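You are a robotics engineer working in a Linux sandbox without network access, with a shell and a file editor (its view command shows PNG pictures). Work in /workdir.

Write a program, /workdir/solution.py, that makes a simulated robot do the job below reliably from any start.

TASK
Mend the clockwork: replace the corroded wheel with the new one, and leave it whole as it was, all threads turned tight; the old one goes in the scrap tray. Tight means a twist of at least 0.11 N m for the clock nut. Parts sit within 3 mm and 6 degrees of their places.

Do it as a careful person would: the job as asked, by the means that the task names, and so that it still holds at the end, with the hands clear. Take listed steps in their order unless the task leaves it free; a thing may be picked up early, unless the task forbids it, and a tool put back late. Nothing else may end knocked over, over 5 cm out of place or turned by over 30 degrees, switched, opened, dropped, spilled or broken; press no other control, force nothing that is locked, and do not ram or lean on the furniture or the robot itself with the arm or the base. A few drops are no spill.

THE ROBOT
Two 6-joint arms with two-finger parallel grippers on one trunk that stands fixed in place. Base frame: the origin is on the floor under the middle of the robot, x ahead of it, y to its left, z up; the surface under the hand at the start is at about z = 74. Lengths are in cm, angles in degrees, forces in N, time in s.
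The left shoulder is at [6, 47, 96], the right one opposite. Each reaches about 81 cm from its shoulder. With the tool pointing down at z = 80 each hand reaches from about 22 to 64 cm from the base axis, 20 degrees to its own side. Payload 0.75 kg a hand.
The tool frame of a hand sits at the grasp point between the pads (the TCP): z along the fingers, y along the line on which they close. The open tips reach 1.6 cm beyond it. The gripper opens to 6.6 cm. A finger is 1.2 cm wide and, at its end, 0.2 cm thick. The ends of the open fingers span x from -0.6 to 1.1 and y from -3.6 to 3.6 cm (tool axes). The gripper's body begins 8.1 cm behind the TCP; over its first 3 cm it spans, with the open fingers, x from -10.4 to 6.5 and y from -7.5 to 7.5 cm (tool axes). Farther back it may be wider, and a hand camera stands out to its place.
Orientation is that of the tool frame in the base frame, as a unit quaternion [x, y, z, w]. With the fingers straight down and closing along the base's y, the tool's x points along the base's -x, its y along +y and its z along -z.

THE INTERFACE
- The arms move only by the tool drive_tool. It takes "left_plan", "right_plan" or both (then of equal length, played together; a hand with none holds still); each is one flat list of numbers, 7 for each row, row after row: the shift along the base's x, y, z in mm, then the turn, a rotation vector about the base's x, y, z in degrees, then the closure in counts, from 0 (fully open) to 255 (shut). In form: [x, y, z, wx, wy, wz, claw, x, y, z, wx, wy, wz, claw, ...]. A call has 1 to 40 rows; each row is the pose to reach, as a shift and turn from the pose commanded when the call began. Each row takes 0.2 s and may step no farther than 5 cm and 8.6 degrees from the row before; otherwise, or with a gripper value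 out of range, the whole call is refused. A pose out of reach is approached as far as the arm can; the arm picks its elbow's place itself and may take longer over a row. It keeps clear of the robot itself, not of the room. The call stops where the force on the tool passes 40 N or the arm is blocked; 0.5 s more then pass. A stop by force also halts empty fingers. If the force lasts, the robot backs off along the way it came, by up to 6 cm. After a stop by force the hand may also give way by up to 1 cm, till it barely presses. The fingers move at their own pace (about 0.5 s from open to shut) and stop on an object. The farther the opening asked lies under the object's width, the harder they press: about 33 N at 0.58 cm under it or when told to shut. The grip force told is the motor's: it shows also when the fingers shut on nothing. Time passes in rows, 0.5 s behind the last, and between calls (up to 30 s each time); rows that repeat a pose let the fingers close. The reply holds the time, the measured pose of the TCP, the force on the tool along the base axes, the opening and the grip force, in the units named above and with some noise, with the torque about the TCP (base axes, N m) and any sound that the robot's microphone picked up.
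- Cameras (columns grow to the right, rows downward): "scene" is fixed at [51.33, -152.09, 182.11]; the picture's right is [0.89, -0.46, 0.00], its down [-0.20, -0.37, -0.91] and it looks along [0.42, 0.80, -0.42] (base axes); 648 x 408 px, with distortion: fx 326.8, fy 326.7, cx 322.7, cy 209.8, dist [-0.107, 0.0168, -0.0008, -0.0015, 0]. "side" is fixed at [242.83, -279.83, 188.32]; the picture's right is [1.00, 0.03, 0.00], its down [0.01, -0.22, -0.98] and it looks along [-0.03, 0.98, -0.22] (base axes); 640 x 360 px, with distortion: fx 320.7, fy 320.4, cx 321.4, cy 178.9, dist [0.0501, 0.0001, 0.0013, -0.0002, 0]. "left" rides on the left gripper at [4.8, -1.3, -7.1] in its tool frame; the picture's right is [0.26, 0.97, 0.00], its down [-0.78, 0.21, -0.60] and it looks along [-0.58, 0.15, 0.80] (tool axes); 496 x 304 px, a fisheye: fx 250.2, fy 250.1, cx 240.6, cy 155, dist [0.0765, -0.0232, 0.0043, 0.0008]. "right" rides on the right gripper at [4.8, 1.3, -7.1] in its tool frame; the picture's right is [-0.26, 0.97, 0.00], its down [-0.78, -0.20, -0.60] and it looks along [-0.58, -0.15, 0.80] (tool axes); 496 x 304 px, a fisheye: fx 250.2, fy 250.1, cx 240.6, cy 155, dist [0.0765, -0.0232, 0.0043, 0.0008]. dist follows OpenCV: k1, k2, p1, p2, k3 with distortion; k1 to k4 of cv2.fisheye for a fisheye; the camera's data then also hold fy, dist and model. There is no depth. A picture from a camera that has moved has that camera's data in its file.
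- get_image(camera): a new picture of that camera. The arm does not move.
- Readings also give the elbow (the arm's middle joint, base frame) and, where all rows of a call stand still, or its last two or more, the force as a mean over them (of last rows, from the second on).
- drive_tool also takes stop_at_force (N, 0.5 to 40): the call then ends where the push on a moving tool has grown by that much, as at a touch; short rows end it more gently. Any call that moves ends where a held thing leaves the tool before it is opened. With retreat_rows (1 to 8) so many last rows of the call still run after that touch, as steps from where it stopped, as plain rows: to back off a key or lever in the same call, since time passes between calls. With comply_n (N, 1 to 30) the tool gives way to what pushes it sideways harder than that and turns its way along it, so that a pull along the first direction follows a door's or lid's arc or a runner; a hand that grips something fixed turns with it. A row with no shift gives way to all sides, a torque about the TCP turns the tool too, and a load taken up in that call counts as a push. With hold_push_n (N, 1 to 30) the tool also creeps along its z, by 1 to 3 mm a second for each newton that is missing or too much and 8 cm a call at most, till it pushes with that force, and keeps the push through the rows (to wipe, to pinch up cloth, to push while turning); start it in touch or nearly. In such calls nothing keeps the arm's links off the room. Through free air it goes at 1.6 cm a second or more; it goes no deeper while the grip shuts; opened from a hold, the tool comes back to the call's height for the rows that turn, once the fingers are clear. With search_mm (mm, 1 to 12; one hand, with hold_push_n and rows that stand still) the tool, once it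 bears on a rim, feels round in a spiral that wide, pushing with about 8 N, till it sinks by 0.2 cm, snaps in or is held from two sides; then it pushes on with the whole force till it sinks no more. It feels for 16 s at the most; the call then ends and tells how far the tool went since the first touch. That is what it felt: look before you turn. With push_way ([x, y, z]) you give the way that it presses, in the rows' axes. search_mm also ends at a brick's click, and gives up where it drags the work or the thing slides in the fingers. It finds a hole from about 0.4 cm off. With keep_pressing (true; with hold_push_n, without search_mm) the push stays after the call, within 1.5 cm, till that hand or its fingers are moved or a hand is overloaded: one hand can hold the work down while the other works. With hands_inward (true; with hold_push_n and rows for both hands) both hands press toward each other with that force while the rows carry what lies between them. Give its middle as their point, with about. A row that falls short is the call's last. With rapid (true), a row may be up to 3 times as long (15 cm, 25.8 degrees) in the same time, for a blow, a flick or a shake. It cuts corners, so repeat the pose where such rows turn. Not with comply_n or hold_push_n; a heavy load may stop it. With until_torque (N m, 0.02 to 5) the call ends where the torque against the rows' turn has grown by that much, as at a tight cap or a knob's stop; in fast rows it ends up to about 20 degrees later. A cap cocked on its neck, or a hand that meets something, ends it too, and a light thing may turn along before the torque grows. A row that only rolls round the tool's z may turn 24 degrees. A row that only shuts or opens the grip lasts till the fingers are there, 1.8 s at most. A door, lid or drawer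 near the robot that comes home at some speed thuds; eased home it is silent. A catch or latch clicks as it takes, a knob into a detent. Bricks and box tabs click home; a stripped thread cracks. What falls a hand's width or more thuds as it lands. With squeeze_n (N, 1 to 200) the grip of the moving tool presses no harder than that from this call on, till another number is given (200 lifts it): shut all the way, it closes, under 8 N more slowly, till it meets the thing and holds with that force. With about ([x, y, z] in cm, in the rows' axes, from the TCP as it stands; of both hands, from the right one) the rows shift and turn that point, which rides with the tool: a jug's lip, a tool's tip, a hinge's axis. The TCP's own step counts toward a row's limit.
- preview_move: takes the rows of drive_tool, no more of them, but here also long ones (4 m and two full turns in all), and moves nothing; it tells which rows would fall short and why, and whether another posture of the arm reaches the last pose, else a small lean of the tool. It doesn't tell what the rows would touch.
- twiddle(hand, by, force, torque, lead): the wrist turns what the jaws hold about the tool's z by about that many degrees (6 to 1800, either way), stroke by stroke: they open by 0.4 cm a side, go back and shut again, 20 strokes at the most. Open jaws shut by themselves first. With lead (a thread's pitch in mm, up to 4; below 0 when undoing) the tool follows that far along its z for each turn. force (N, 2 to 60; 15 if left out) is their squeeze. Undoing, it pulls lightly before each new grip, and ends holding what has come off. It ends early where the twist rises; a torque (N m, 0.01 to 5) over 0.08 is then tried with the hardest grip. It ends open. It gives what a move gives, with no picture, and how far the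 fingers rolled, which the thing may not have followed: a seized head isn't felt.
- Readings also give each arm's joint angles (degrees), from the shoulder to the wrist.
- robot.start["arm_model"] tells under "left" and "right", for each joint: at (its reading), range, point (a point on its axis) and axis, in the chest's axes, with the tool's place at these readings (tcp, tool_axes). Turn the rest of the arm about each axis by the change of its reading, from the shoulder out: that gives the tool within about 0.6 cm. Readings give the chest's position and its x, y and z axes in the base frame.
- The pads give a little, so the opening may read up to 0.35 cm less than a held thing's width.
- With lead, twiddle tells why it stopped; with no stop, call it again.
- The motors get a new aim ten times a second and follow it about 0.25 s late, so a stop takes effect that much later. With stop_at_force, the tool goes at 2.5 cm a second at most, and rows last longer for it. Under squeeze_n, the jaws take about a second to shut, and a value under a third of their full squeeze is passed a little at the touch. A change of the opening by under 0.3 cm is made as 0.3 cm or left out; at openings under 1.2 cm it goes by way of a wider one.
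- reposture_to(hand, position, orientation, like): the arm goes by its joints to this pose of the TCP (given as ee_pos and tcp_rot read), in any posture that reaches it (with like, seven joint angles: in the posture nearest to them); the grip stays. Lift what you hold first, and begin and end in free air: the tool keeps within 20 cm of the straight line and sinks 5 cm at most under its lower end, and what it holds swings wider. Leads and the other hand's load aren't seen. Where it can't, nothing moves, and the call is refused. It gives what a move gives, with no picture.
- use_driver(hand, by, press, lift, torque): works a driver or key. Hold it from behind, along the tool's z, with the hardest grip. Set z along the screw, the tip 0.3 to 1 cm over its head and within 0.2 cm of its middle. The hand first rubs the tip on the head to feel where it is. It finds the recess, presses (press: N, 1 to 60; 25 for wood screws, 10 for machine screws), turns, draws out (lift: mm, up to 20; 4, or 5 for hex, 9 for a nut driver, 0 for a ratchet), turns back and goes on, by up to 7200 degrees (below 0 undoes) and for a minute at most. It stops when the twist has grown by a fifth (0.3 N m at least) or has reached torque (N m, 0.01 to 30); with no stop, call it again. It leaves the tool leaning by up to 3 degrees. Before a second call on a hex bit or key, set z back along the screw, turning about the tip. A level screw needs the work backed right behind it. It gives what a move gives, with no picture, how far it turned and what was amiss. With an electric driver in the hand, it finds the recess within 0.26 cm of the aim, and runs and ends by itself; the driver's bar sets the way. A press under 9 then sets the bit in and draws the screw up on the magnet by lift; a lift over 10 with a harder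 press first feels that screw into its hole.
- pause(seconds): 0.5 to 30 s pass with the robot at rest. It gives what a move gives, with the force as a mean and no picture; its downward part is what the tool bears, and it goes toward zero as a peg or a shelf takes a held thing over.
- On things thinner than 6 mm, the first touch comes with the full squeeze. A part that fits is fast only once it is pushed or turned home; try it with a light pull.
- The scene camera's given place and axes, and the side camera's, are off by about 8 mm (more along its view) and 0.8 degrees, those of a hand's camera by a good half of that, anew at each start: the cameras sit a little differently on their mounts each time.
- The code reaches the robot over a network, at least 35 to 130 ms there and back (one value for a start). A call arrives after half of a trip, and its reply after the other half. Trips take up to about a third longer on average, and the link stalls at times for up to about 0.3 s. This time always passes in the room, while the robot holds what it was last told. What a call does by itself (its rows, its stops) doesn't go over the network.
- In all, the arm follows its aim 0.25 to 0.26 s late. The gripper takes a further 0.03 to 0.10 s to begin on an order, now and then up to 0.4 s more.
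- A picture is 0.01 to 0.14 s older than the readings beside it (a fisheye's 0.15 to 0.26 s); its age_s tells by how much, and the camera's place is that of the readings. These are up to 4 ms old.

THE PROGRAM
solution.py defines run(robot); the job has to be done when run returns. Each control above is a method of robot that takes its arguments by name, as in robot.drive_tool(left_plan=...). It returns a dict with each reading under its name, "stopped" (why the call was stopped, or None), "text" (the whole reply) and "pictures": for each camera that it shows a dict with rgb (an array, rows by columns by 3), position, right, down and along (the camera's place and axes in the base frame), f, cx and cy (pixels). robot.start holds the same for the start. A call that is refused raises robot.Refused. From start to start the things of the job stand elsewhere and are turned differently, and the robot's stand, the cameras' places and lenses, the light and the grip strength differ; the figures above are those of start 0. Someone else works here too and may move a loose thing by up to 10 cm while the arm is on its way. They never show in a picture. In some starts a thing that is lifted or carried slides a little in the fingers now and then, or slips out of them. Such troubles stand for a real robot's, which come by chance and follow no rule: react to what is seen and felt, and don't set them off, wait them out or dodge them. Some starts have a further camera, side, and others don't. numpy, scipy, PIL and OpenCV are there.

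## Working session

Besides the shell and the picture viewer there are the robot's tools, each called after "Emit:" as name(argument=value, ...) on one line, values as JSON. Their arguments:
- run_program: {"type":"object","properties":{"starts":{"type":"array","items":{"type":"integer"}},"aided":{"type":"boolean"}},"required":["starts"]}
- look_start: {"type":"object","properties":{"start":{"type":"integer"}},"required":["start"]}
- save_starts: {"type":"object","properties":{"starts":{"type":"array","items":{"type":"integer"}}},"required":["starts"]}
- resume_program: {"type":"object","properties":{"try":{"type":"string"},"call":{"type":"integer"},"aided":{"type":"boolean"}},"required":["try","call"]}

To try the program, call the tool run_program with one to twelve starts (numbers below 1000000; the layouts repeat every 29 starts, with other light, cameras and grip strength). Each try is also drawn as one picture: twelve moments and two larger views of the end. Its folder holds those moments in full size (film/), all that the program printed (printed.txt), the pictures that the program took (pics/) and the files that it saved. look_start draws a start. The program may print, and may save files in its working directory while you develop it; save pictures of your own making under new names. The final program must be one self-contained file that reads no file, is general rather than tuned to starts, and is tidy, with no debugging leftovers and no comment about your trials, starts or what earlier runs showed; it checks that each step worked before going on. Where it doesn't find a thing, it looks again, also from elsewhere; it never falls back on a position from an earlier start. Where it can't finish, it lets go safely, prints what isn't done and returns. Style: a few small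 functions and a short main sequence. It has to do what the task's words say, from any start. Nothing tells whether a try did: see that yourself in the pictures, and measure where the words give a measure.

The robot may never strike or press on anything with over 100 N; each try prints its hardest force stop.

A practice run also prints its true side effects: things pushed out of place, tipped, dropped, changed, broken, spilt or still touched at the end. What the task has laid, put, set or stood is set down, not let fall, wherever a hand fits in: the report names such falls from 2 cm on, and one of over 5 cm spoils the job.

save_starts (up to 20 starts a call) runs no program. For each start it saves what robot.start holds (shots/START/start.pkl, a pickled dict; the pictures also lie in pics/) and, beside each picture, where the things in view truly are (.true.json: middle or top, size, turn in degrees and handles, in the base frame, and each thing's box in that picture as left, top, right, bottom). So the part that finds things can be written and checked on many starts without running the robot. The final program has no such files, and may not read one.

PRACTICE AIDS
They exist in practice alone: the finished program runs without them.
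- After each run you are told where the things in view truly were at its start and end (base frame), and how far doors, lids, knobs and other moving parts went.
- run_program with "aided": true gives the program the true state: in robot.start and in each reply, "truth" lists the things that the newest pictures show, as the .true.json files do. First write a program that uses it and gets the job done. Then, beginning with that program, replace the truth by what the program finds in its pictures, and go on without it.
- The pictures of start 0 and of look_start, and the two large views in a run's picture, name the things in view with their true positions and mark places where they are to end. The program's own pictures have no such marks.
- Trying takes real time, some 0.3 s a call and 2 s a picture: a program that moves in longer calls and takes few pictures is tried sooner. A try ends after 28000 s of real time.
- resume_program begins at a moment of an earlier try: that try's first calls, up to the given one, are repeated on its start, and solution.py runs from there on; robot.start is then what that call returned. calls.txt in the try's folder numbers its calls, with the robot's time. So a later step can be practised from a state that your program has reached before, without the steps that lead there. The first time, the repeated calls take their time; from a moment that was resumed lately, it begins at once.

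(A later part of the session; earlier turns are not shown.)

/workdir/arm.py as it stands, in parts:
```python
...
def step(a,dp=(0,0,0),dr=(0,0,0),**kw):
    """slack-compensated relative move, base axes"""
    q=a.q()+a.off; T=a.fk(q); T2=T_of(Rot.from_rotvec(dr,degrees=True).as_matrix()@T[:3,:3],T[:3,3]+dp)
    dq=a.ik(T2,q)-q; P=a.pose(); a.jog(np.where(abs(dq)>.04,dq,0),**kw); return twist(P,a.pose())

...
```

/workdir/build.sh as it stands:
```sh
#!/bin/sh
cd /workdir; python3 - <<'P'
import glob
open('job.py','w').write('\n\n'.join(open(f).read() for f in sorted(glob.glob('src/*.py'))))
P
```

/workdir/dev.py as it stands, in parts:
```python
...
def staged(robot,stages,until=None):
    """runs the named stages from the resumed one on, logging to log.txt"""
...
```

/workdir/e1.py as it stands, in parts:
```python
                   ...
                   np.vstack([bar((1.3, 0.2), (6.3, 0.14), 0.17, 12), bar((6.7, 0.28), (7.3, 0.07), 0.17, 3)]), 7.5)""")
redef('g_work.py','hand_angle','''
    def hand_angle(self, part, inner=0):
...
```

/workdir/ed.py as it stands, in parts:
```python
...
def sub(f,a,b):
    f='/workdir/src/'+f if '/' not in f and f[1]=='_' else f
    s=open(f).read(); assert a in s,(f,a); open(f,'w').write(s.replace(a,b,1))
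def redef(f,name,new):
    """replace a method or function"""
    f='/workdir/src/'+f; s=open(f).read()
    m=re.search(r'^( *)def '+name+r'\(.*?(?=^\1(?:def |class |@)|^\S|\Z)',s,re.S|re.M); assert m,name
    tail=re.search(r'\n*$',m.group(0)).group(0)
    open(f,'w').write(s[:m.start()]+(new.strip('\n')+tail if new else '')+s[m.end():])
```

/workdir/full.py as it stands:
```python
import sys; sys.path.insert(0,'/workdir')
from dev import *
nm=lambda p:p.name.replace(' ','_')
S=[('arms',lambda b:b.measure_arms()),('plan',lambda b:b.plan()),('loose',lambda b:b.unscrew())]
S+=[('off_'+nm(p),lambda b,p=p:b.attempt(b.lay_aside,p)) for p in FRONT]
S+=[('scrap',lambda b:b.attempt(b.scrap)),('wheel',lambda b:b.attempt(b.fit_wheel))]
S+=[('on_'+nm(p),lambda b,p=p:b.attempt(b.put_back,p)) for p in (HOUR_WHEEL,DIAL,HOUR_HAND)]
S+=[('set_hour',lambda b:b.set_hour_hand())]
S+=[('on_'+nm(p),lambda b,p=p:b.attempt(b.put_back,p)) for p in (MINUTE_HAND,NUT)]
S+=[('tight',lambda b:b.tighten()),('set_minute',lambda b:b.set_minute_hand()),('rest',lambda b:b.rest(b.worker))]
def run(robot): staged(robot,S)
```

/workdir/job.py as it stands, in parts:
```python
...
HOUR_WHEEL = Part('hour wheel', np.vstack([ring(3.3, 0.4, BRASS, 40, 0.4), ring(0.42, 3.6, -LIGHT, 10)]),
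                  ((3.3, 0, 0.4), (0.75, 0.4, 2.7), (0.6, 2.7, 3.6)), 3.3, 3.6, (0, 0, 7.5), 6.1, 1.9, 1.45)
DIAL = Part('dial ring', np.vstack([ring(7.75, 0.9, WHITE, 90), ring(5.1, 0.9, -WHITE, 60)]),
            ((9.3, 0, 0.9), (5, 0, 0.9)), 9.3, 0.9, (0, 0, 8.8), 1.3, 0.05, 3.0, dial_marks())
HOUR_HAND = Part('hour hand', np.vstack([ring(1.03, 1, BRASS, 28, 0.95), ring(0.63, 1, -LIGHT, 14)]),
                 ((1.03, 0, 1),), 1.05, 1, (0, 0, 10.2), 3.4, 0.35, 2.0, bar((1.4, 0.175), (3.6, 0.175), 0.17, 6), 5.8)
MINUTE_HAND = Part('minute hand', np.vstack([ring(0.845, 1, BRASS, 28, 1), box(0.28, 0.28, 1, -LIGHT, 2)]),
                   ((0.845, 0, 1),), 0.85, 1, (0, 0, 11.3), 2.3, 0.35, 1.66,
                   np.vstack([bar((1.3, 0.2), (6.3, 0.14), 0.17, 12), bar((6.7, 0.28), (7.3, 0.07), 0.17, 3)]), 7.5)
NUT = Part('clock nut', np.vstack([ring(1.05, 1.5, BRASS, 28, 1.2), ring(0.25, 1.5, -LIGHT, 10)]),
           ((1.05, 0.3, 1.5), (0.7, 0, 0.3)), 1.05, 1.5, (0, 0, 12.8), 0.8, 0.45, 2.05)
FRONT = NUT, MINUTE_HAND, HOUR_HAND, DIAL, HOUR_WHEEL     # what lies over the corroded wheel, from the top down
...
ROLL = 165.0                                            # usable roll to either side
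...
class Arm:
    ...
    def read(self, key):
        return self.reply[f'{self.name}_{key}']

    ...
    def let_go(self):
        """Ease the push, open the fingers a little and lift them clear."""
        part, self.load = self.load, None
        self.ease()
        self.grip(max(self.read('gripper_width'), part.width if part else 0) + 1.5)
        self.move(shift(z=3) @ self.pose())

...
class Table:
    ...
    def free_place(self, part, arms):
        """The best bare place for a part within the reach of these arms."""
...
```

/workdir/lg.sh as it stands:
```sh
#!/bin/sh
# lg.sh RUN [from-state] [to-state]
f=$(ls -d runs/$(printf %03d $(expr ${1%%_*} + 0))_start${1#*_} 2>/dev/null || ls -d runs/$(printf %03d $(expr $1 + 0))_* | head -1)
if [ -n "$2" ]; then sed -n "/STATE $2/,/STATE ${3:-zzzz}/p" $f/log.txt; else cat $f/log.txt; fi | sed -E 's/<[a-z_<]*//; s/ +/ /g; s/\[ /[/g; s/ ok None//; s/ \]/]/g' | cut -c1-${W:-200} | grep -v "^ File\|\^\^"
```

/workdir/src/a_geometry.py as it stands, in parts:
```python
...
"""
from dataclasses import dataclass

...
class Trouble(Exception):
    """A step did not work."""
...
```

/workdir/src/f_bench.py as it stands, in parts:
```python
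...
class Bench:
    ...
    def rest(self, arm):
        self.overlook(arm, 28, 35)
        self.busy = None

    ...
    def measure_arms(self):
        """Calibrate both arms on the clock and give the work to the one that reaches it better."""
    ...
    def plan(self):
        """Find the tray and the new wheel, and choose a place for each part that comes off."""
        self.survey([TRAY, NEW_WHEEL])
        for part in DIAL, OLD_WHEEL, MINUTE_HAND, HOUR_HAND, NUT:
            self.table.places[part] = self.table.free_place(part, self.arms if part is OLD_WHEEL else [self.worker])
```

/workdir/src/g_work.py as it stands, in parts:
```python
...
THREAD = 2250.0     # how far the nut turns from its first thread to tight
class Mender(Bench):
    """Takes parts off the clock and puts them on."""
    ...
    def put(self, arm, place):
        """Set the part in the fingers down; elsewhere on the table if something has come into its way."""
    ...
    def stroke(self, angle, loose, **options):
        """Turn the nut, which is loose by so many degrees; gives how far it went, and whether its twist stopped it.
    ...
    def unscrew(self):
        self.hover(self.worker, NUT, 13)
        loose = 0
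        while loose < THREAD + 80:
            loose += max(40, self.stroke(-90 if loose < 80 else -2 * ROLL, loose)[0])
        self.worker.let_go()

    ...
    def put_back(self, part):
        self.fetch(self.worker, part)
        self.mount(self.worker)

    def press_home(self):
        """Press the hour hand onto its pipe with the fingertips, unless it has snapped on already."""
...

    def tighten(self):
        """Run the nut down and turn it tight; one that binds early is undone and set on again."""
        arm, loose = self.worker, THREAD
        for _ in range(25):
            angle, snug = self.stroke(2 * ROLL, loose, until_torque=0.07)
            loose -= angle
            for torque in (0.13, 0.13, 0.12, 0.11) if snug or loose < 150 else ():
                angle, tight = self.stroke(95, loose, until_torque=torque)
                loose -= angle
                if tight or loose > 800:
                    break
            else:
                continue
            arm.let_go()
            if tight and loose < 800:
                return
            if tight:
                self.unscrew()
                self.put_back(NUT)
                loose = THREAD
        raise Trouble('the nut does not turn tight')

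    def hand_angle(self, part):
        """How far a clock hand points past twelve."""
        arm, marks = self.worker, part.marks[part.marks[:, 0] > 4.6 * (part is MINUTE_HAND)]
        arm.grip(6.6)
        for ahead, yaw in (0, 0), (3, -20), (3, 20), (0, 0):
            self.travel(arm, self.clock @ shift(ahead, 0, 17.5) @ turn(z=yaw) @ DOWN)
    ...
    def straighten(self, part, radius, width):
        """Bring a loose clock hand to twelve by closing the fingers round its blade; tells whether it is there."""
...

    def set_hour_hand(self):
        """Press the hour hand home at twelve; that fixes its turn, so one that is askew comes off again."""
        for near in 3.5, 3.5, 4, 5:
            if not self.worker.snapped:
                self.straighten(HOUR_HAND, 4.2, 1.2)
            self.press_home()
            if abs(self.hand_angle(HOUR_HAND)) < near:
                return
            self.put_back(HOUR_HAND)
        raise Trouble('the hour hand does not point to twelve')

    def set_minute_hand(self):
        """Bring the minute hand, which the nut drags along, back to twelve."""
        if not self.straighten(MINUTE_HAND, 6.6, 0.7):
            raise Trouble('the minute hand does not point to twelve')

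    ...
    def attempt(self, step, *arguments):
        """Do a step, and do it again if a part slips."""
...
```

View /workdir/runs/049_start1/film.png

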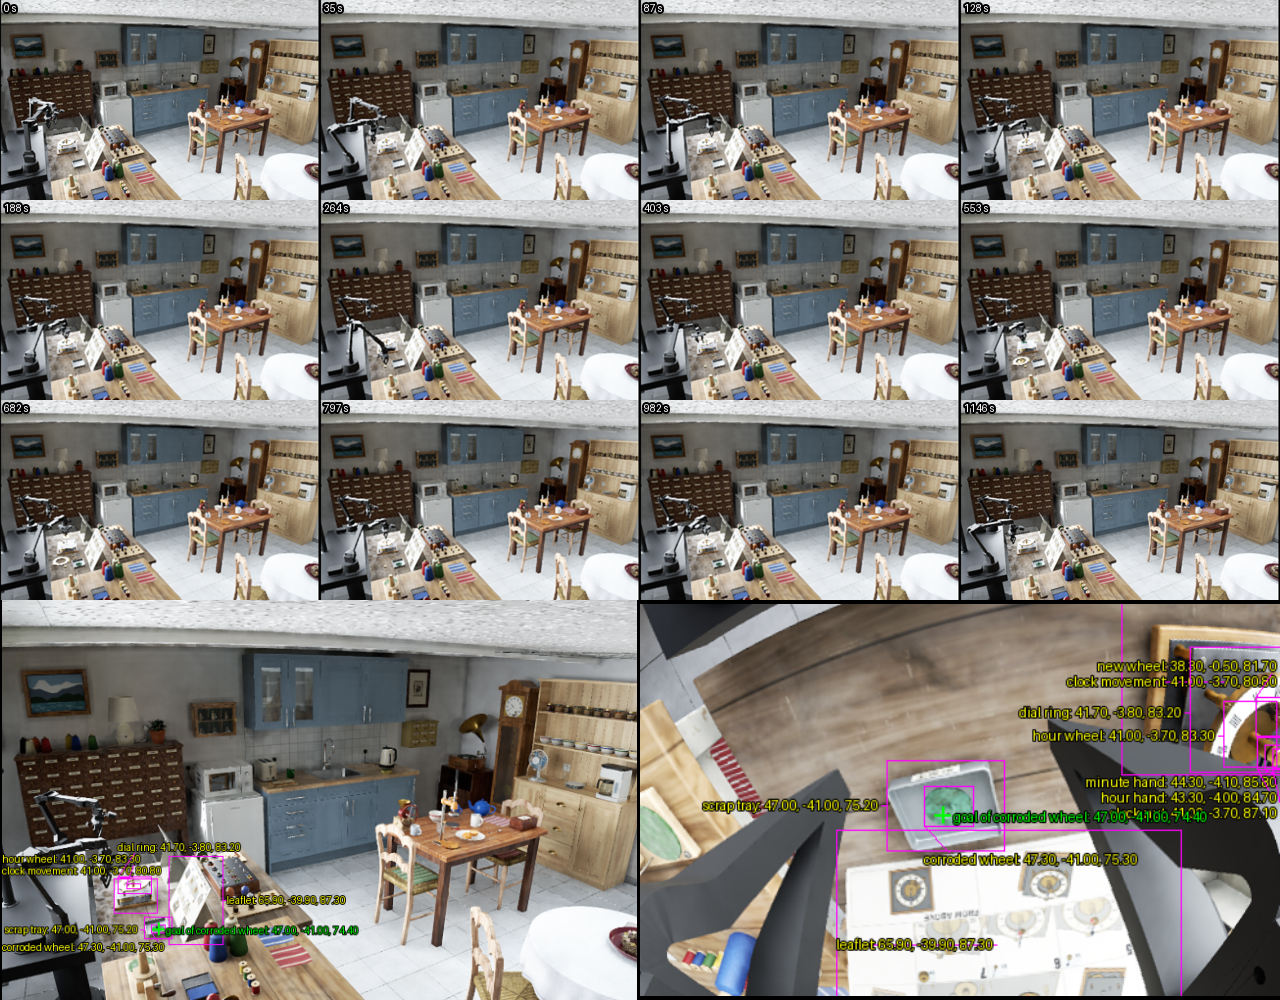

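```bash
cd /workdir && python3 - <<'P'
from ed import *
redef('g_work.py','tighten','''
    def tighten(self):
        """Run the nut down and turn it tight; tells whether it went all the way down first."""
        loose = THREAD
        for _ in range(12):
            angle, snug = self.stroke(2 * ROLL, loose, until_torque=0.07)
            loose -= angle
            for torque in (0.13, 0.13, 0.12, 0.11) if snug or loose < 150 else ():
                angle, tight = self.stroke(95, loose, until_torque=torque)
                loose -= angle
                if tight:
                    self.worker.let_go()
                    return loose < 800
                if loose > 800:
                    break
        self.worker.let_go()
        return False

    def fit_nut(self):
        """Set the nut on and turn it tight; one that binds early or never takes is undone and set on again."""
        for _ in range(4):
            self.put_back(NUT)
            if self.tighten():
                return
            self.unscrew()
        raise Trouble('the nut does not turn tight')
''')
redef('g_work.py','set_hour_hand','''
    def fit_hour_hand(self):
        """Press the hour hand home at twelve; that fixes its turn, so one that is askew comes off again."""
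        for near in 3.5, 3.5, 4, 5:
            self.put_back(HOUR_HAND)
            if not self.worker.snapped:
                self.straighten(HOUR_HAND, 4.2, 1.2)
            self.press_home()
            if abs(self.hand_angle(HOUR_HAND)) < near:
                return
        raise Trouble('the hour hand does not point to twelve')
''')
s=open('src/g_work.py').read()
s+='''
    def withdraw(self):
        """Set down whatever is still in the fingers and draw both hands back."""
        for arm in self.arms:
            with suppress(Trouble, arm.robot.Refused):
                if arm.load:
                    self.put(arm, self.table.free_place(arm.load, [arm]))
            with suppress(Trouble, arm.robot.Refused):
                if arm is self.busy:
                    arm.let_go()
                    self.rest(arm)
'''
open('src/g_work.py','w').write(s)
open('src/z_main.py','w').write('''def run(robot):
    mender = Mender(robot)
    steps = [('measure the arms', mender.measure_arms),
             ('look over the table', mender.plan),
             ('undo the nut', mender.unscrew),
             *((f'take off the {part.name}', mender.lay_aside, part) for part in FRONT),
             ('put the corroded wheel in the tray', mender.scrap),
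             ('fit the new wheel', mender.fit_wheel),
             ('fit the hour wheel', mender.put_back, HOUR_WHEEL),
             ('fit the dial ring', mender.put_back, DIAL),
             ('fit the hour hand', mender.fit_hour_hand),
             ('fit the minute hand', mender.put_back, MINUTE_HAND),
             ('fit and tighten the nut', mender.fit_nut),
             ('set the minute hand to twelve', mender.set_minute_hand)]
    try:
        while steps:
            mender.attempt(*steps[0][1:])
            steps.pop(0)
        print('The clock is mended.')
    except (Trouble, robot.Refused) as trouble:
        print(f'Stopped: {trouble}. Not done: {", ".join(step[0] for step in steps)}.')
    mender.withdraw()
''')
sub('a_geometry.py','from dataclasses','from contextlib import suppress\nfrom dataclasses')
open('full.py','w').write('''import sys; sys.path.insert(0,'/workdir')
from dev import *
nm=lambda p:p.name.replace(' ','_')
S=[('arms',lambda b:b.measure_arms()),('plan',lambda b:b.plan()),('loose',lambda b:b.unscrew())]
S+=[('off_'+nm(p),lambda b,p=p:b.attempt(b.lay_aside,p)) for p in FRONT]
S+=[('scrap',lambda b:b.attempt(b.scrap)),('wheel',lambda b:b.attempt(b.fit_wheel))]
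S+=[('on_'+nm(p),lambda b,p=p:b.attempt(b.put_back,p)) for p in (HOUR_WHEEL,DIAL)]
S+=[('set_hour',lambda b:b.attempt(b.fit_hour_hand))]
S+=[('on_'+nm(p),lambda b,p=p:b.attempt(b.put_back,p)) for p in (MINUTE_HAND,)]
S+=[('tight',lambda b:b.attempt(b.fit_nut)),('set_minute',lambda b:b.set_minute_hand()),('rest',lambda b:b.withdraw())]
def run(robot): staged(robot,S)
''')
P
./build.sh; cp full.py solution.py; grep -n "truth new wheel\|STATE" runs/049_start2/log.txt | head -20; W=160 ./lg.sh 49_1 on_hour_hand set_hour | grep -v "servo\|slide"
```

```text
3:      truth new wheel [55.8, 36.3, 74.9] yaw 77 tilt 0 z [74.0, 75.7]
59:=== STATE arms t=88.5 calls 60
78:=== STATE plan t=116.5 calls 80
112:=== STATE loose t=227.2 calls 137
125:=== STATE off_clock_nut t=271.5 calls 176
138:=== STATE off_minute_hand t=318.1 calls 220
152:=== STATE off_hour_hand t=376.6 calls 278
173:=== STATE off_dial_ring t=460.6 calls 358
184:=== STATE off_hour_wheel t=520.5 calls 418
214:=== STATE scrap t=643.9 calls 525
215:      truth new wheel [55.6, 30.7, 74.9] yaw 74 tilt 0 z [74.0, 75.7]
=== STATE on_hour_hand t=819.5 calls 726
 truth hour hand [43.3, -3.8, 84.8] yaw -3 tilt 0 z [84.3, 85.3]
 [60] fit see_clock share 0.93 at [41.56 -3.64 74.] yaw -5.1 tilt 0.0 moved [0.03 -0.03 0. 0.02 0.04 -0.17]
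 [60] search hand_angle score 1.00 at [41.57 -3.64 84.2] yaw -4
 [60] fit hand_angle share 1.00 at [41.57 -3.64 84.2] yaw -2.1 tilt 0.0 moved [0. 0. -0. 0. 0. 1.95]
 [61] fit see_clock share 0.98 at [41.67 -3.54 73.91] yaw -5.4 tilt 0.0 moved [0.1 0.1 -0.09 -0. 0. -0.32]
 truth hour hand [43.3, -3.8, 84.8] yaw -2 tilt 0 z [84.3, 85.3]
 [62] fit see_clock share 0.96 at [41.56 -3.64 73.97] yaw -5.0 tilt 0.1 moved [-0.1 -0.1 -0.03 0.04 0.07 0.36]
 [62] search hand_angle score 1.00 at [41.58 -3.64 84.17] yaw -4
 [62] fit hand_angle share 0.83 at [41.58 -3.64 84.17] yaw -1.5 tilt 0.1 moved [0. 0. -0. 0. 0. 2.07]
 [63] fit see_clock share 0.87 at [41.58 -3.67 73.8] yaw -5.2 tilt 0.0 moved [0.01 -0.02 -0.2 -0.02 0.04 -0.14]
 truth hour hand [43.3, -4.0, 84.8] yaw -8 tilt 0 z [84.3, 85.3]
 [64] fit see_clock share 0.96 at [41.56 -3.62 73.97] yaw -5.1 tilt 0.0 moved [-0.02 0.03 -0.03 0.05 0.01 0.12]
 [64] search hand_angle score 1.00 at [41.57 -3.63 84.17] yaw -9
 [64] fit hand_angle share 0.58 at [41.57 -3.63 84.17] yaw -7.3 tilt 0.1 moved [0. 0. -0. 0. 0. 1.24]
 [65] fit see_clock share 0.93 at [41.57 -3.6 73.93] yaw -5.0 tilt 0.0 moved [0.01 0.02 -0.07 0.01 0.03 0.06]
 >> drive_tool heard: snap
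 truth hour hand [43.3, -4.1, 84.7] yaw -9 tilt 0 z [84.2, 85.2]
 [66] fit see_clock share 0.94 at [41.58 -3.62 74.02] yaw -5.1 tilt 0.0 moved [0.01 -0.02 0.02 0.04 0.03 -0.07]
 [66] search hand_angle score 1.00 at [41.59 -3.63 84.22] yaw -9
 [66] fit hand_angle share 0.75 at [41.59 -3.63 84.22] yaw -7.9 tilt 0.1 moved [0. 0. -0. 0. 0. 1.12]
=== STATE set_hour t=884.6 calls 788
```

Emit:
run_program(starts=[45,46,47,48,49,50,51,52,53,54,55,56], aided=true)

```text
start 45: the program ran to its end; ended at 248 s after 165 calls; force stops 0; side effects: none; picture: runs/050_start45/film.png
truly, at the start (base frame, cm): clock movement middle [43.6, -2.8, 80.8], turned -71.0 degrees; hour wheel middle [43.6, -2.8, 83.3], turned -71.0 degrees; new wheel middle [52.4, 20.5, 74.9], turned 108.0 degrees; dial ring middle [44.2, -2.6, 83.2], turned -71.0 degrees; minute hand middle [46.7, -1.7, 85.8], turned -71.0 degrees; hour hand middle [45.8, -2.0, 84.7], turned -71.0 degrees; clock nut middle [43.6, -2.8, 87.1], turned -71.0 degrees; corroded wheel middle [39.8, -1.0, 81.7], turned -71.0 degrees; scrap tray top [52.0, -36.0, 74.4], turned -90.0 degrees; scrap tray middle [52.0, -36.0, 75.2], turned -90.0 degrees
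truly, at the end (base frame, cm): clock movement middle [43.6, -2.8, 80.8], turned -71.0 degrees; hour wheel middle [43.5, -2.8, 83.3], turned -71.0 degrees; new wheel middle [52.4, 20.5, 74.9], turned 108.0 degrees; dial ring middle [44.2, -2.6, 83.2], turned -71.0 degrees; minute hand middle [46.7, -1.7, 85.7], turned -71.0 degrees; hour hand middle [45.8, -2.0, 84.7], turned -71.0 degrees; clock nut middle [46.4, -0.3, 82.6], turned 143.0 degrees; corroded wheel middle [39.8, -1.0, 81.7], turned -71.0 degrees; scrap tray top [52.0, -36.0, 74.4], turned -90.0 degrees; scrap tray middle [52.0, -36.0, 75.2], turned -90.0 degrees; leaflet middle [74.1, 24.5, 87.3], turned 90.0 degrees
done loose Trouble('the fingers missed the nut') calls 165 pics 28 real 329

start 46: the program ran to its end; ended at 1271 s after 1067 calls; force stops 0; side effects: none; picture: runs/050_start46/film.png
truly, at the start (base frame, cm): clock movement middle [46.5, 9.6, 80.8], turned -116.0 degrees; hour wheel middle [46.5, 9.6, 83.3], turned -116.0 degrees; new wheel middle [35.8, 32.6, 74.9], turned 149.0 degrees; dial ring middle [47.1, 9.3, 83.2], turned -116.0 degrees; minute hand middle [49.5, 8.2, 85.8], turned -116.0 degrees; hour hand middle [48.6, 8.6, 84.7], turned -116.0 degrees; clock nut middle [46.5, 9.6, 87.1], turned -116.0 degrees; corroded wheel middle [45.1, 13.6, 81.7], turned -116.0 degrees; scrap tray top [52.0, -36.0, 74.4], turned -90.0 degrees; leaflet middle [74.1, 24.5, 87.3], turned 90.0 degrees
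truly, at the end (base frame, cm): clock movement middle [46.5, 9.6, 80.8], turned -116.0 degrees; hour wheel middle [46.5, 9.6, 83.3], turned -116.0 degrees; new wheel middle [45.1, 13.6, 81.7], turned 109.0 degrees; dial ring middle [47.2, 9.3, 83.2], turned -116.0 degrees; minute hand middle [49.4, 8.1, 85.8], turned -117.0 degrees; hour hand middle [48.6, 8.7, 84.7], turned -114.0 degrees; clock nut middle [46.5, 9.6, 87.1], turned 69.0 degrees; corroded wheel middle [52.5, -36.5, 75.3], turned -165.0 degrees; scrap tray top [52.0, -36.0, 74.4], turned -90.0 degrees; scrap tray middle [52.0, -36.0, 75.2], turned -90.0 degrees
done rest  calls 1067 pics 88 real 1493

start 47: the program ran to its end; ended at 1061 s after 906 calls; force stops 0; side effects: none; picture: runs/050_start47/film.png
truly, at the start (base frame, cm): clock movement middle [42.7, -14.1, 80.8], turned -65.0 degrees; hour wheel middle [42.7, -14.1, 83.3], turned -65.0 degrees; new wheel middle [39.9, 6.8, 74.9], turned 134.0 degrees; dial ring middle [43.4, -13.8, 83.2], turned -65.0 degrees; minute hand middle [45.7, -12.7, 85.8], turned -65.0 degrees; hour hand middle [44.8, -13.1, 84.7], turned -65.0 degrees; clock nut middle [42.7, -14.1, 87.1], turned -65.0 degrees; corroded wheel middle [38.8, -12.7, 81.7], turned -65.0 degrees; scrap tray top [47.0, -41.0, 74.4], turned -90.0 degrees; scrap tray middle [47.0, -41.0, 75.2], turned -90.0 degrees
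truly, at the end (base frame, cm): clock movement middle [42.7, -14.1, 80.8], turned -65.0 degrees; hour wheel middle [42.8, -14.1, 83.3], turned -64.0 degrees; new wheel middle [38.8, -12.6, 81.7], turned 47.0 degrees; dial ring middle [43.4, -13.8, 83.2], turned -65.0 degrees; minute hand middle [45.7, -12.6, 85.8], turned -63.0 degrees; hour hand middle [44.8, -13.0, 84.7], turned -63.0 degrees; clock nut middle [42.7, -14.1, 87.1], turned 107.0 degrees; corroded wheel middle [46.8, -41.4, 75.3], turned -30.0 degrees; scrap tray top [47.0, -41.0, 74.4], turned -90.0 degrees; scrap tray middle [47.0, -41.0, 75.2], turned -90.0 degrees
truly, parts that move: wool winder cone turns from 0 (shut) to 360 (open) degrees: 0 at the start, 0 to 0 on the way, 0 at the end
done rest  calls 906 pics 75 real 1292

start 48: the program ran to its end; ended at 1139 s after 973 calls; force stops 0; side effects: none; picture: runs/050_start48/film.png
truly, at the start (base frame, cm): clock movement middle [40.5, -9.2, 80.8], turned -86.0 degrees; hour wheel middle [40.5, -9.2, 83.3], turned -86.0 degrees; new wheel middle [40.4, 31.4, 74.9], turned 178.0 degrees; dial ring middle [41.2, -9.1, 83.2], turned -86.0 degrees; minute hand middle [43.8, -8.9, 85.8], turned -86.0 degrees; hour hand middle [42.9, -9.0, 84.7], turned -86.0 degrees; clock nut middle [40.5, -9.2, 87.1], turned -86.0 degrees; corroded wheel middle [37.4, -6.4, 81.7], turned -86.0 degrees; scrap tray top [47.0, -46.0, 74.4], turned -90.0 degrees
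truly, at the end (base frame, cm): clock movement middle [40.5, -9.2, 80.8], turned -86.0 degrees; hour wheel middle [40.5, -9.1, 83.3], turned -79.0 degrees; new wheel middle [37.4, -6.4, 81.7], turned 170.0 degrees; dial ring middle [41.2, -9.1, 83.2], turned -86.0 degrees; minute hand middle [43.8, -9.1, 85.8], turned -89.0 degrees; hour hand middle [42.9, -9.0, 84.7], turned -87.0 degrees; clock nut middle [40.5, -9.2, 87.1], turned 53.0 degrees; corroded wheel middle [46.9, -46.2, 75.3], turned -135.0 degrees; scrap tray top [47.0, -46.0, 74.4], turned -90.0 degrees; scrap tray middle [47.0, -46.0, 75.2], turned -90.0 degrees; leaflet middle [64.3, -48.9, 87.3], turned -89.0 degrees
done rest  calls 973 pics 87 real 1379

start 49: the program ran to its end; ended at 1168 s after 963 calls; force stops 0; side effects: none; picture: runs/050_start49/film.png
truly, at the start (base frame, cm): clock movement middle [44.7, -12.4, 80.8], turned -36.0 degrees; hour wheel middle [44.7, -12.4, 83.3], turned -36.0 degrees; new wheel middle [44.1, 19.8, 74.9], turned 92.0 degrees; dial ring middle [45.1, -11.9, 83.2], turned -36.0 degrees; minute hand middle [46.7, -9.8, 85.8], turned -36.0 degrees; hour hand middle [46.1, -10.6, 84.7], turned -36.0 degrees; clock nut middle [44.7, -12.4, 87.1], turned -36.0 degrees; corroded wheel middle [40.5, -13.1, 81.7], turned -36.0 degrees; scrap tray top [52.0, -46.0, 74.4], turned -90.0 degrees; scrap tray middle [52.0, -46.0, 75.2], turned -90.0 degrees
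truly, at the end (base frame, cm): clock movement middle [44.7, -12.4, 80.8], turned -36.0 degrees; hour wheel middle [44.7, -12.4, 83.3], turned -41.0 degrees; new wheel middle [40.6, -13.0, 81.7], turned 11.0 degrees; dial ring middle [45.1, -11.9, 83.2], turned -36.0 degrees; minute hand middle [46.7, -9.8, 85.8], turned -36.0 degrees; hour hand middle [46.1, -10.5, 84.7], turned -36.0 degrees; clock nut middle [44.7, -12.4, 87.1], turned 128.0 degrees; corroded wheel middle [52.2, -46.0, 75.3], turned 31.0 degrees; scrap tray top [52.0, -46.0, 74.4], turned -90.0 degrees; scrap tray middle [52.0, -46.0, 75.2], turned -90.0 degrees
done rest  calls 963 pics 82 real 1359

start 50: the program ran to its end; ended at 1061 s after 870 calls; force stops 0; side effects: none; picture: runs/050_start50/film.png
truly, at the start (base frame, cm): clock movement middle [40.4, 3.3, 80.8], turned -62.0 degrees; hour wheel middle [40.4, 3.3, 83.3], turned -62.0 degrees; new wheel middle [43.2, 30.7, 74.9], turned 128.0 degrees; dial ring middle [41.0, 3.6, 83.2], turned -62.0 degrees; minute hand middle [43.3, 4.8, 85.8], turned -62.0 degrees; hour hand middle [42.4, 4.4, 84.7], turned -62.0 degrees; clock nut middle [40.4, 3.3, 87.1], turned -62.0 degrees; corroded wheel middle [36.4, 4.5, 81.7], turned -62.0 degrees; scrap tray top [47.0, -41.0, 74.4], turned -90.0 degrees; scrap tray middle [47.0, -41.0, 75.2], turned -90.0 degrees; leaflet middle [68.5, -29.1, 87.3], turned -91.0 degrees
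truly, at the end (base frame, cm): clock movement middle [40.4, 3.3, 80.8], turned -62.0 degrees; hour wheel middle [40.4, 3.2, 83.3], turned -67.0 degrees; new wheel middle [36.4, 4.4, 81.7], turned 143.0 degrees; dial ring middle [41.0, 3.6, 83.2], turned -62.0 degrees; minute hand middle [43.3, 4.7, 85.8], turned -64.0 degrees; hour hand middle [42.4, 4.4, 84.7], turned -61.0 degrees; clock nut middle [40.4, 3.3, 87.1], turned 79.0 degrees; corroded wheel middle [46.9, -41.5, 75.3], turned -44.0 degrees; scrap tray top [47.0, -41.0, 74.4], turned -90.0 degrees; scrap tray middle [47.0, -41.0, 75.2], turned -90.0 degrees
done rest  calls 870 pics 73 real 1268

start 51: the program ran to its end; ended at 1180 s after 1013 calls; force stops 0; side effects: none; picture: runs/050_start51/film.png
truly, at the start (base frame, cm): clock movement middle [48.0, 6.4, 80.8], turned -76.0 degrees; hour wheel middle [48.0, 6.4, 83.3], turned -76.0 degrees; new wheel middle [46.8, 33.2, 74.9], turned 125.0 degrees; dial ring middle [48.7, 6.6, 83.2], turned -76.0 degrees; minute hand middle [51.2, 7.2, 85.8], turned -76.0 degrees; hour hand middle [50.3, 7.0, 84.7], turned -76.0 degrees; clock nut middle [48.0, 6.4, 87.1], turned -76.0 degrees; corroded wheel middle [44.5, 8.6, 81.7], turned -76.0 degrees; scrap tray top [59.6, -16.9, 74.4], turned 174.0 degrees
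truly, at the end (base frame, cm): clock movement middle [48.0, 6.4, 80.8], turned -76.0 degrees; hour wheel middle [48.1, 6.4, 83.3], turned -64.0 degrees; new wheel middle [44.5, 8.6, 81.7], turned 110.0 degrees; dial ring middle [48.7, 6.6, 83.2], turned -76.0 degrees; minute hand middle [51.3, 7.2, 85.8], turned -77.0 degrees; hour hand middle [50.3, 6.8, 84.7], turned -79.0 degrees; clock nut middle [48.0, 6.4, 87.1], turned 106.0 degrees; corroded wheel middle [59.7, -17.1, 75.3], turned -104.0 degrees; scrap tray top [59.6, -16.9, 74.4], turned 174.0 degrees; scrap tray middle [59.6, -16.9, 75.2], turned 174.0 degrees
done rest  calls 1013 pics 84 real 1401

start 52: the program ran to its end; ended at 14 s after 16 calls; force stops 0; side effects: none; picture: runs/050_start52/film.png
truly, at the start (base frame, cm): clock movement middle [48.2, 9.3, 80.8], turned -85.0 degrees; hour wheel middle [48.2, 9.3, 83.3], turned -85.0 degrees; new wheel middle [54.4, 33.5, 74.9], turned -20.0 degrees; dial ring middle [48.8, 9.4, 83.2], turned -85.0 degrees; minute hand middle [51.4, 9.6, 85.8], turned -85.0 degrees; hour hand middle [50.5, 9.5, 84.7], turned -85.0 degrees; clock nut middle [48.2, 9.3, 87.1], turned -85.0 degrees; corroded wheel middle [44.9, 12.0, 81.7], turned -85.0 degrees; scrap tray top [52.0, -36.0, 74.4], turned -90.0 degrees
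truly, at the end (base frame, cm): clock movement middle [48.2, 9.3, 80.8], turned -85.0 degrees; hour wheel middle [48.2, 9.3, 83.3], turned -85.0 degrees; new wheel middle [54.4, 33.5, 74.9], turned -20.0 degrees; dial ring middle [48.8, 9.4, 83.2], turned -85.0 degrees; minute hand middle [51.4, 9.6, 85.8], turned -85.0 degrees; hour hand middle [50.5, 9.5, 84.7], turned -85.0 degrees; clock nut middle [48.2, 9.3, 87.1], turned -85.0 degrees; corroded wheel middle [44.9, 12.0, 81.7], turned -85.0 degrees; scrap tray top [52.0, -36.0, 74.4], turned -90.0 degrees; leaflet middle [74.1, 24.5, 87.3], turned 90.0 degrees
done None Trouble('the left camera does not show its fingers') calls 16 pics 8 real 21

start 53: the program ran to its end; ended at 1263 s after 1002 calls; force stops 0; side effects: none; picture: runs/050_start53/film.png
truly, at the start (base frame, cm): clock movement middle [39.0, 0.0, 80.8], turned -89.0 degrees; hour wheel middle [39.0, 0.0, 83.3], turned -89.0 degrees; new wheel middle [38.6, 21.3, 74.9], turned 87.0 degrees; dial ring middle [39.6, 0.0, 83.2], turned -89.0 degrees; minute hand middle [42.3, 0.1, 85.8], turned -89.0 degrees; hour hand middle [41.3, 0.1, 84.7], turned -89.0 degrees; clock nut middle [39.0, 0.0, 87.1], turned -89.0 degrees; corroded wheel middle [35.9, 2.9, 81.7], turned -89.0 degrees; scrap tray top [42.0, -36.0, 74.4], turned -90.0 degrees; scrap tray middle [42.0, -36.0, 75.2], turned -90.0 degrees; leaflet middle [64.4, -30.5, 87.3], turned -92.0 degrees
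truly, at the end (base frame, cm): clock movement middle [39.0, 0.0, 80.8], turned -89.0 degrees; hour wheel middle [39.0, 0.0, 83.3], turned -92.0 degrees; new wheel middle [36.0, 2.9, 81.7], turned 89.0 degrees; dial ring middle [39.7, 0.0, 83.2], turned -89.0 degrees; minute hand middle [42.3, 0.1, 85.8], turned -89.0 degrees; hour hand middle [41.3, 0.0, 84.7], turned -90.0 degrees; clock nut middle [39.0, 0.0, 87.1], turned 114.0 degrees; corroded wheel middle [41.9, -36.1, 75.3], turned 153.0 degrees; scrap tray top [42.0, -36.0, 74.4], turned -90.0 degrees; scrap tray middle [42.0, -36.0, 75.2], turned -90.0 degrees; leaflet middle [64.4, -30.5, 87.3], turned -92.0 degrees; leaflet middle [64.1, 24.5, 87.3], turned 90.0 degrees
done rest  calls 1002 pics 80 real 1608

start 54: the program ran to its end; ended at 1149 s after 944 calls; force stops 0; side effects: none; picture: runs/050_start54/film.png
truly, at the start (base frame, cm): clock movement middle [39.0, -6.3, 80.8], turned -82.0 degrees; hour wheel middle [39.0, -6.3, 83.3], turned -82.0 degrees; new wheel middle [40.3, 12.5, 74.9], turned -164.0 degrees; dial ring middle [39.7, -6.2, 83.2], turned -82.0 degrees; minute hand middle [42.3, -5.9, 85.8], turned -82.0 degrees; hour hand middle [41.3, -6.0, 84.7], turned -82.0 degrees; clock nut middle [39.0, -6.3, 87.1], turned -82.0 degrees; corroded wheel middle [35.7, -3.8, 81.7], turned -82.0 degrees; scrap tray top [47.0, -46.0, 74.4], turned -90.0 degrees; scrap tray middle [47.0, -46.0, 75.2], turned -90.0 degrees; leaflet middle [69.1, 14.5, 87.3], turned 90.0 degrees; leaflet middle [68.3, -40.3, 87.3], turned -95.0 degrees
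truly, at the end (base frame, cm): clock movement middle [39.0, -6.3, 80.8], turned -82.0 degrees; hour wheel middle [39.0, -6.3, 83.3], turned -78.0 degrees; new wheel middle [35.7, -3.8, 81.7], turned 180.0 degrees; dial ring middle [39.7, -6.2, 83.2], turned -82.0 degrees; minute hand middle [42.3, -6.0, 85.8], turned -84.0 degrees; hour hand middle [41.3, -6.0, 84.7], turned -82.0 degrees; clock nut middle [39.0, -6.3, 87.1], turned 100.0 degrees; corroded wheel middle [47.0, -46.2, 75.3], turned -132.0 degrees; scrap tray top [47.0, -46.0, 74.4], turned -90.0 degrees; scrap tray middle [47.0, -46.0, 75.2], turned -90.0 degrees; leaflet middle [68.3, -40.3, 87.3], turned -95.0 degrees
done rest  calls 944 pics 78 real 1449

start 55: the program ran to its end; ended at 1589 s after 1245 calls; force stops 0; side effects: none; picture: runs/050_start55/film.png
truly, at the start (base frame, cm): clock movement middle [47.0, -5.9, 80.8], turned -106.0 degrees; hour wheel middle [47.0, -5.9, 83.3], turned -106.0 degrees; new wheel middle [53.4, 34.7, 74.9], turned -32.0 degrees; dial ring middle [47.7, -6.1, 83.2], turned -106.0 degrees; minute hand middle [50.2, -6.8, 85.8], turned -106.0 degrees; hour hand middle [49.3, -6.6, 84.7], turned -106.0 degrees; clock nut middle [47.0, -5.9, 87.1], turned -106.0 degrees; corroded wheel middle [45.0, -2.2, 81.7], turned -106.0 degrees; scrap tray top [57.0, -31.0, 74.4], turned -90.0 degrees
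truly, at the end (base frame, cm): clock movement middle [47.0, -5.9, 80.8], turned -106.0 degrees; hour wheel middle [47.0, -5.9, 83.3], turned -118.0 degrees; new wheel middle [44.9, -2.2, 81.7], turned -74.0 degrees; dial ring middle [47.7, -6.1, 83.2], turned -106.0 degrees; minute hand middle [50.2, -6.8, 85.8], turned -106.0 degrees; hour hand middle [49.2, -6.5, 84.7], turned -104.0 degrees; clock nut middle [47.0, -5.9, 87.5], turned 126.0 degrees; corroded wheel middle [57.3, -31.1, 75.3], turned -152.0 degrees; scrap tray top [57.0, -31.0, 74.4], turned -90.0 degrees; scrap tray middle [57.0, -31.0, 75.2], turned -90.0 degrees; leaflet middle [79.2, -24.3, 87.3], turned -96.0 degrees
truly, parts that move: wool winder cone turns from 0 (shut) to 360 (open) degrees: 0 at the start, 0 to 0 on the way, 0 at the end
done on_minute_hand Trouble('the fingers missed the nut') calls 1245 pics 84 real 1935

start 56: the program ran to its end; ended at 1095 s after 950 calls; force stops 0; side effects: none; picture: runs/050_start56/film.png
truly, at the start (base frame, cm): clock movement middle [40.6, -10.4, 80.8], turned -110.0 degrees; hour wheel middle [40.6, -10.4, 83.3], turned -110.0 degrees; new wheel middle [34.0, 12.7, 74.9], turned -108.0 degrees; dial ring middle [41.3, -10.6, 83.2], turned -110.0 degrees; minute hand middle [43.7, -11.5, 85.8], turned -110.0 degrees; hour hand middle [42.8, -11.2, 84.7], turned -110.0 degrees; clock nut middle [40.6, -10.4, 87.1], turned -110.0 degrees; corroded wheel middle [38.9, -6.6, 81.7], turned -110.0 degrees; scrap tray top [47.0, -51.0, 74.4], turned -90.0 degrees
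truly, at the end (base frame, cm): clock movement middle [40.6, -10.4, 80.8], turned -110.0 degrees; hour wheel middle [40.7, -10.4, 83.3], turned -115.0 degrees; new wheel middle [38.9, -6.6, 81.7], turned -75.0 degrees; dial ring middle [41.3, -10.6, 83.2], turned -110.0 degrees; minute hand middle [43.7, -11.6, 85.8], turned -112.0 degrees; hour hand middle [42.8, -11.2, 84.7], turned -109.0 degrees; clock nut middle [40.6, -10.4, 87.1], turned 47.0 degrees; corroded wheel middle [47.0, -51.6, 75.3], turned -165.0 degrees; scrap tray top [47.0, -51.0, 74.4], turned -90.0 degrees; scrap tray middle [47.0, -51.0, 75.2], turned -90.0 degrees
done rest  calls 950 pics 83 real 1355
```

```bash
cd /workdir; W=230 ./lg.sh 50_45 loose | head -40; echo -----; W=150 ./lg.sh 50_52 | grep "fit" | head -14; grep -c "left the tool\|leaves the tool\|slipped" runs/050*/log.txt
```

```text
=== STATE loose t=222.4 calls 143
 >> drive_tool right hand out of reach, approached as far as the arm can: row 18 (row 18: the arm is stretched; short by 0.3 cm and 3.0 degrees)
 truth hour wheel [43.5, -2.8, 83.3] yaw 19 tilt 0 z [81.5, 85.1]
 truth minute hand [46.7, -1.7, 85.7] yaw 19 tilt 3 z [85.0, 86.4]
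 truth clock nut [46.4, -0.3, 82.6] yaw 233 tilt 117 z [81.2, 84.1]
 [25] fit see_clock share 0.97 at [43.29 -2.59 73.96] yaw 19.0 tilt 0.1 moved [-0.01 -0.01 -0.04 -0.07 0.05 0.07]
 servo lift_off 0 calls err [0.1 -0.09 0.1 0.59 1.01 -0.07]
 slide lift_off 1 calls left -0.26 err [0.08 0.18 0.26 1.17 0.51 0.15] z/F 0.00/0
 servo lift_off 0 calls err [0.08 0.18 0.26 1.17 0.51 0.15]
 grip grab 0.42 33.1 N at [43.33 -2.49 88.55] F [2.8, 3.1, -0.6]
 >> drive_tool right hand out of reach, approached as far as the arm can: row 4 (row 4: the arm is stretched; short by 0.2 cm and 14.0 degrees)
 roll 163 -> q6 59.4 at [43.79 -2.39 94.92] F [-1.9, -2.0, 1.2] T [-0.01, -0.02, 0.04] 3.42
 servo stroke 5 calls err [0.08 0.02 -0.06 -0.02 -0.2 -0.15]
 grip stroke 0.42 33.0 N at [43.29 -2.62 88.86] F [2.3, 1.1, 2.1]
Traceback (most recent call last):
job.Trouble: the fingers missed the nut
 >> drive_tool stopped in row 2 (right hand): the held thing left the tool; the commanded pose is now the measured one
-----
 [0] fit measure_mount share 0.26 at [0.1 -0.12 -0.27] yaw -175.1 tilt 1.4 moved [0.01 -1.03 0.71 1.33 0.3 4.92]
 [0] fit measure_mount share 0.28 at [0.06 -0.13 -0.27] yaw -175.4 tilt 1.5 moved [-0.02 -0.92 0.28 1.47 -0.14 4.57]
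 [0] fit measure_mount share 0.28 at [0.07 -0.13 -0.21] yaw -175.3 tilt 1.2 moved [0.18 -0.96 -0. 1.09 0.45 4.7]
 [0] fit measure_mount share 0.29 at [-0.25 -0.21 0.65] yaw -179.6 tilt 0.8 moved [-0.07 -0.06 0.5 -0.65 0.53 0.45]
 [0] fit measure_mount share 0.28 at [-0.07 -0.18 0.55] yaw -177.7 tilt 1.0 moved [0.11 -0.46 0.03 -0.11 1.01 2.33]
 [0] fit measure_mount share 0.23 at [-0.78 -0.59 1.51] yaw 178.6 tilt 1.2 moved [-0.22 0.22 0.43 -0.04 -1.17 -1.44]
 [3] fit measure_mount share 0.21 at [0.65 0.19 -0.67] yaw -174.8 tilt 4.8 moved [1.01 -0.65 0.75 -0.69 4.7 5.19]
 [3] fit measure_mount share 0.20 at [0.67 0.23 -0.77] yaw -175.3 tilt 4.3 moved [1.03 -0.7 0.21 -0.49 4.27 4.71]
 [3] fit measure_mount share 0.36 at [-0.14 -0.21 0.01] yaw -176.9 tilt 0.6 moved [0.01 -0.51 0.24 0.33 0.55 3.15]
 [3] fit measure_mount share 0.28 at [-0.22 -0.19 0.84] yaw -179.9 tilt 1.2 moved [-0.13 -0.08 0.72 -0.94 0.67 0.09]
 [3] fit measure_mount share 0.24 at [-1.01 -0.49 0.6] yaw 177.9 tilt 2.9 moved [-0.25 0.25 -0.19 -0.03 -2.85 -2.12]
 [3] fit measure_mount share 0.34 at [-0.36 -0.22 0.69] yaw 179.1 tilt 0.8 moved [-0.12 0.23 -0.34 -0.67 -0.46 -0.91]
runs/050_start45/log.txt:1
runs/050_start46/log.txt:0
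runs/050_start47/log.txt:0
runs/050_start48/log.txt:2
runs/050_start49/log.txt:0
runs/050_start50/log.txt:0
runs/050_start51/log.txt:0
runs/050_start52/log.txt:0
runs/050_start53/log.txt:0
runs/050_start54/log.txt:0
runs/050_start55/log.txt:3
runs/050_start56/log.txt:0
```

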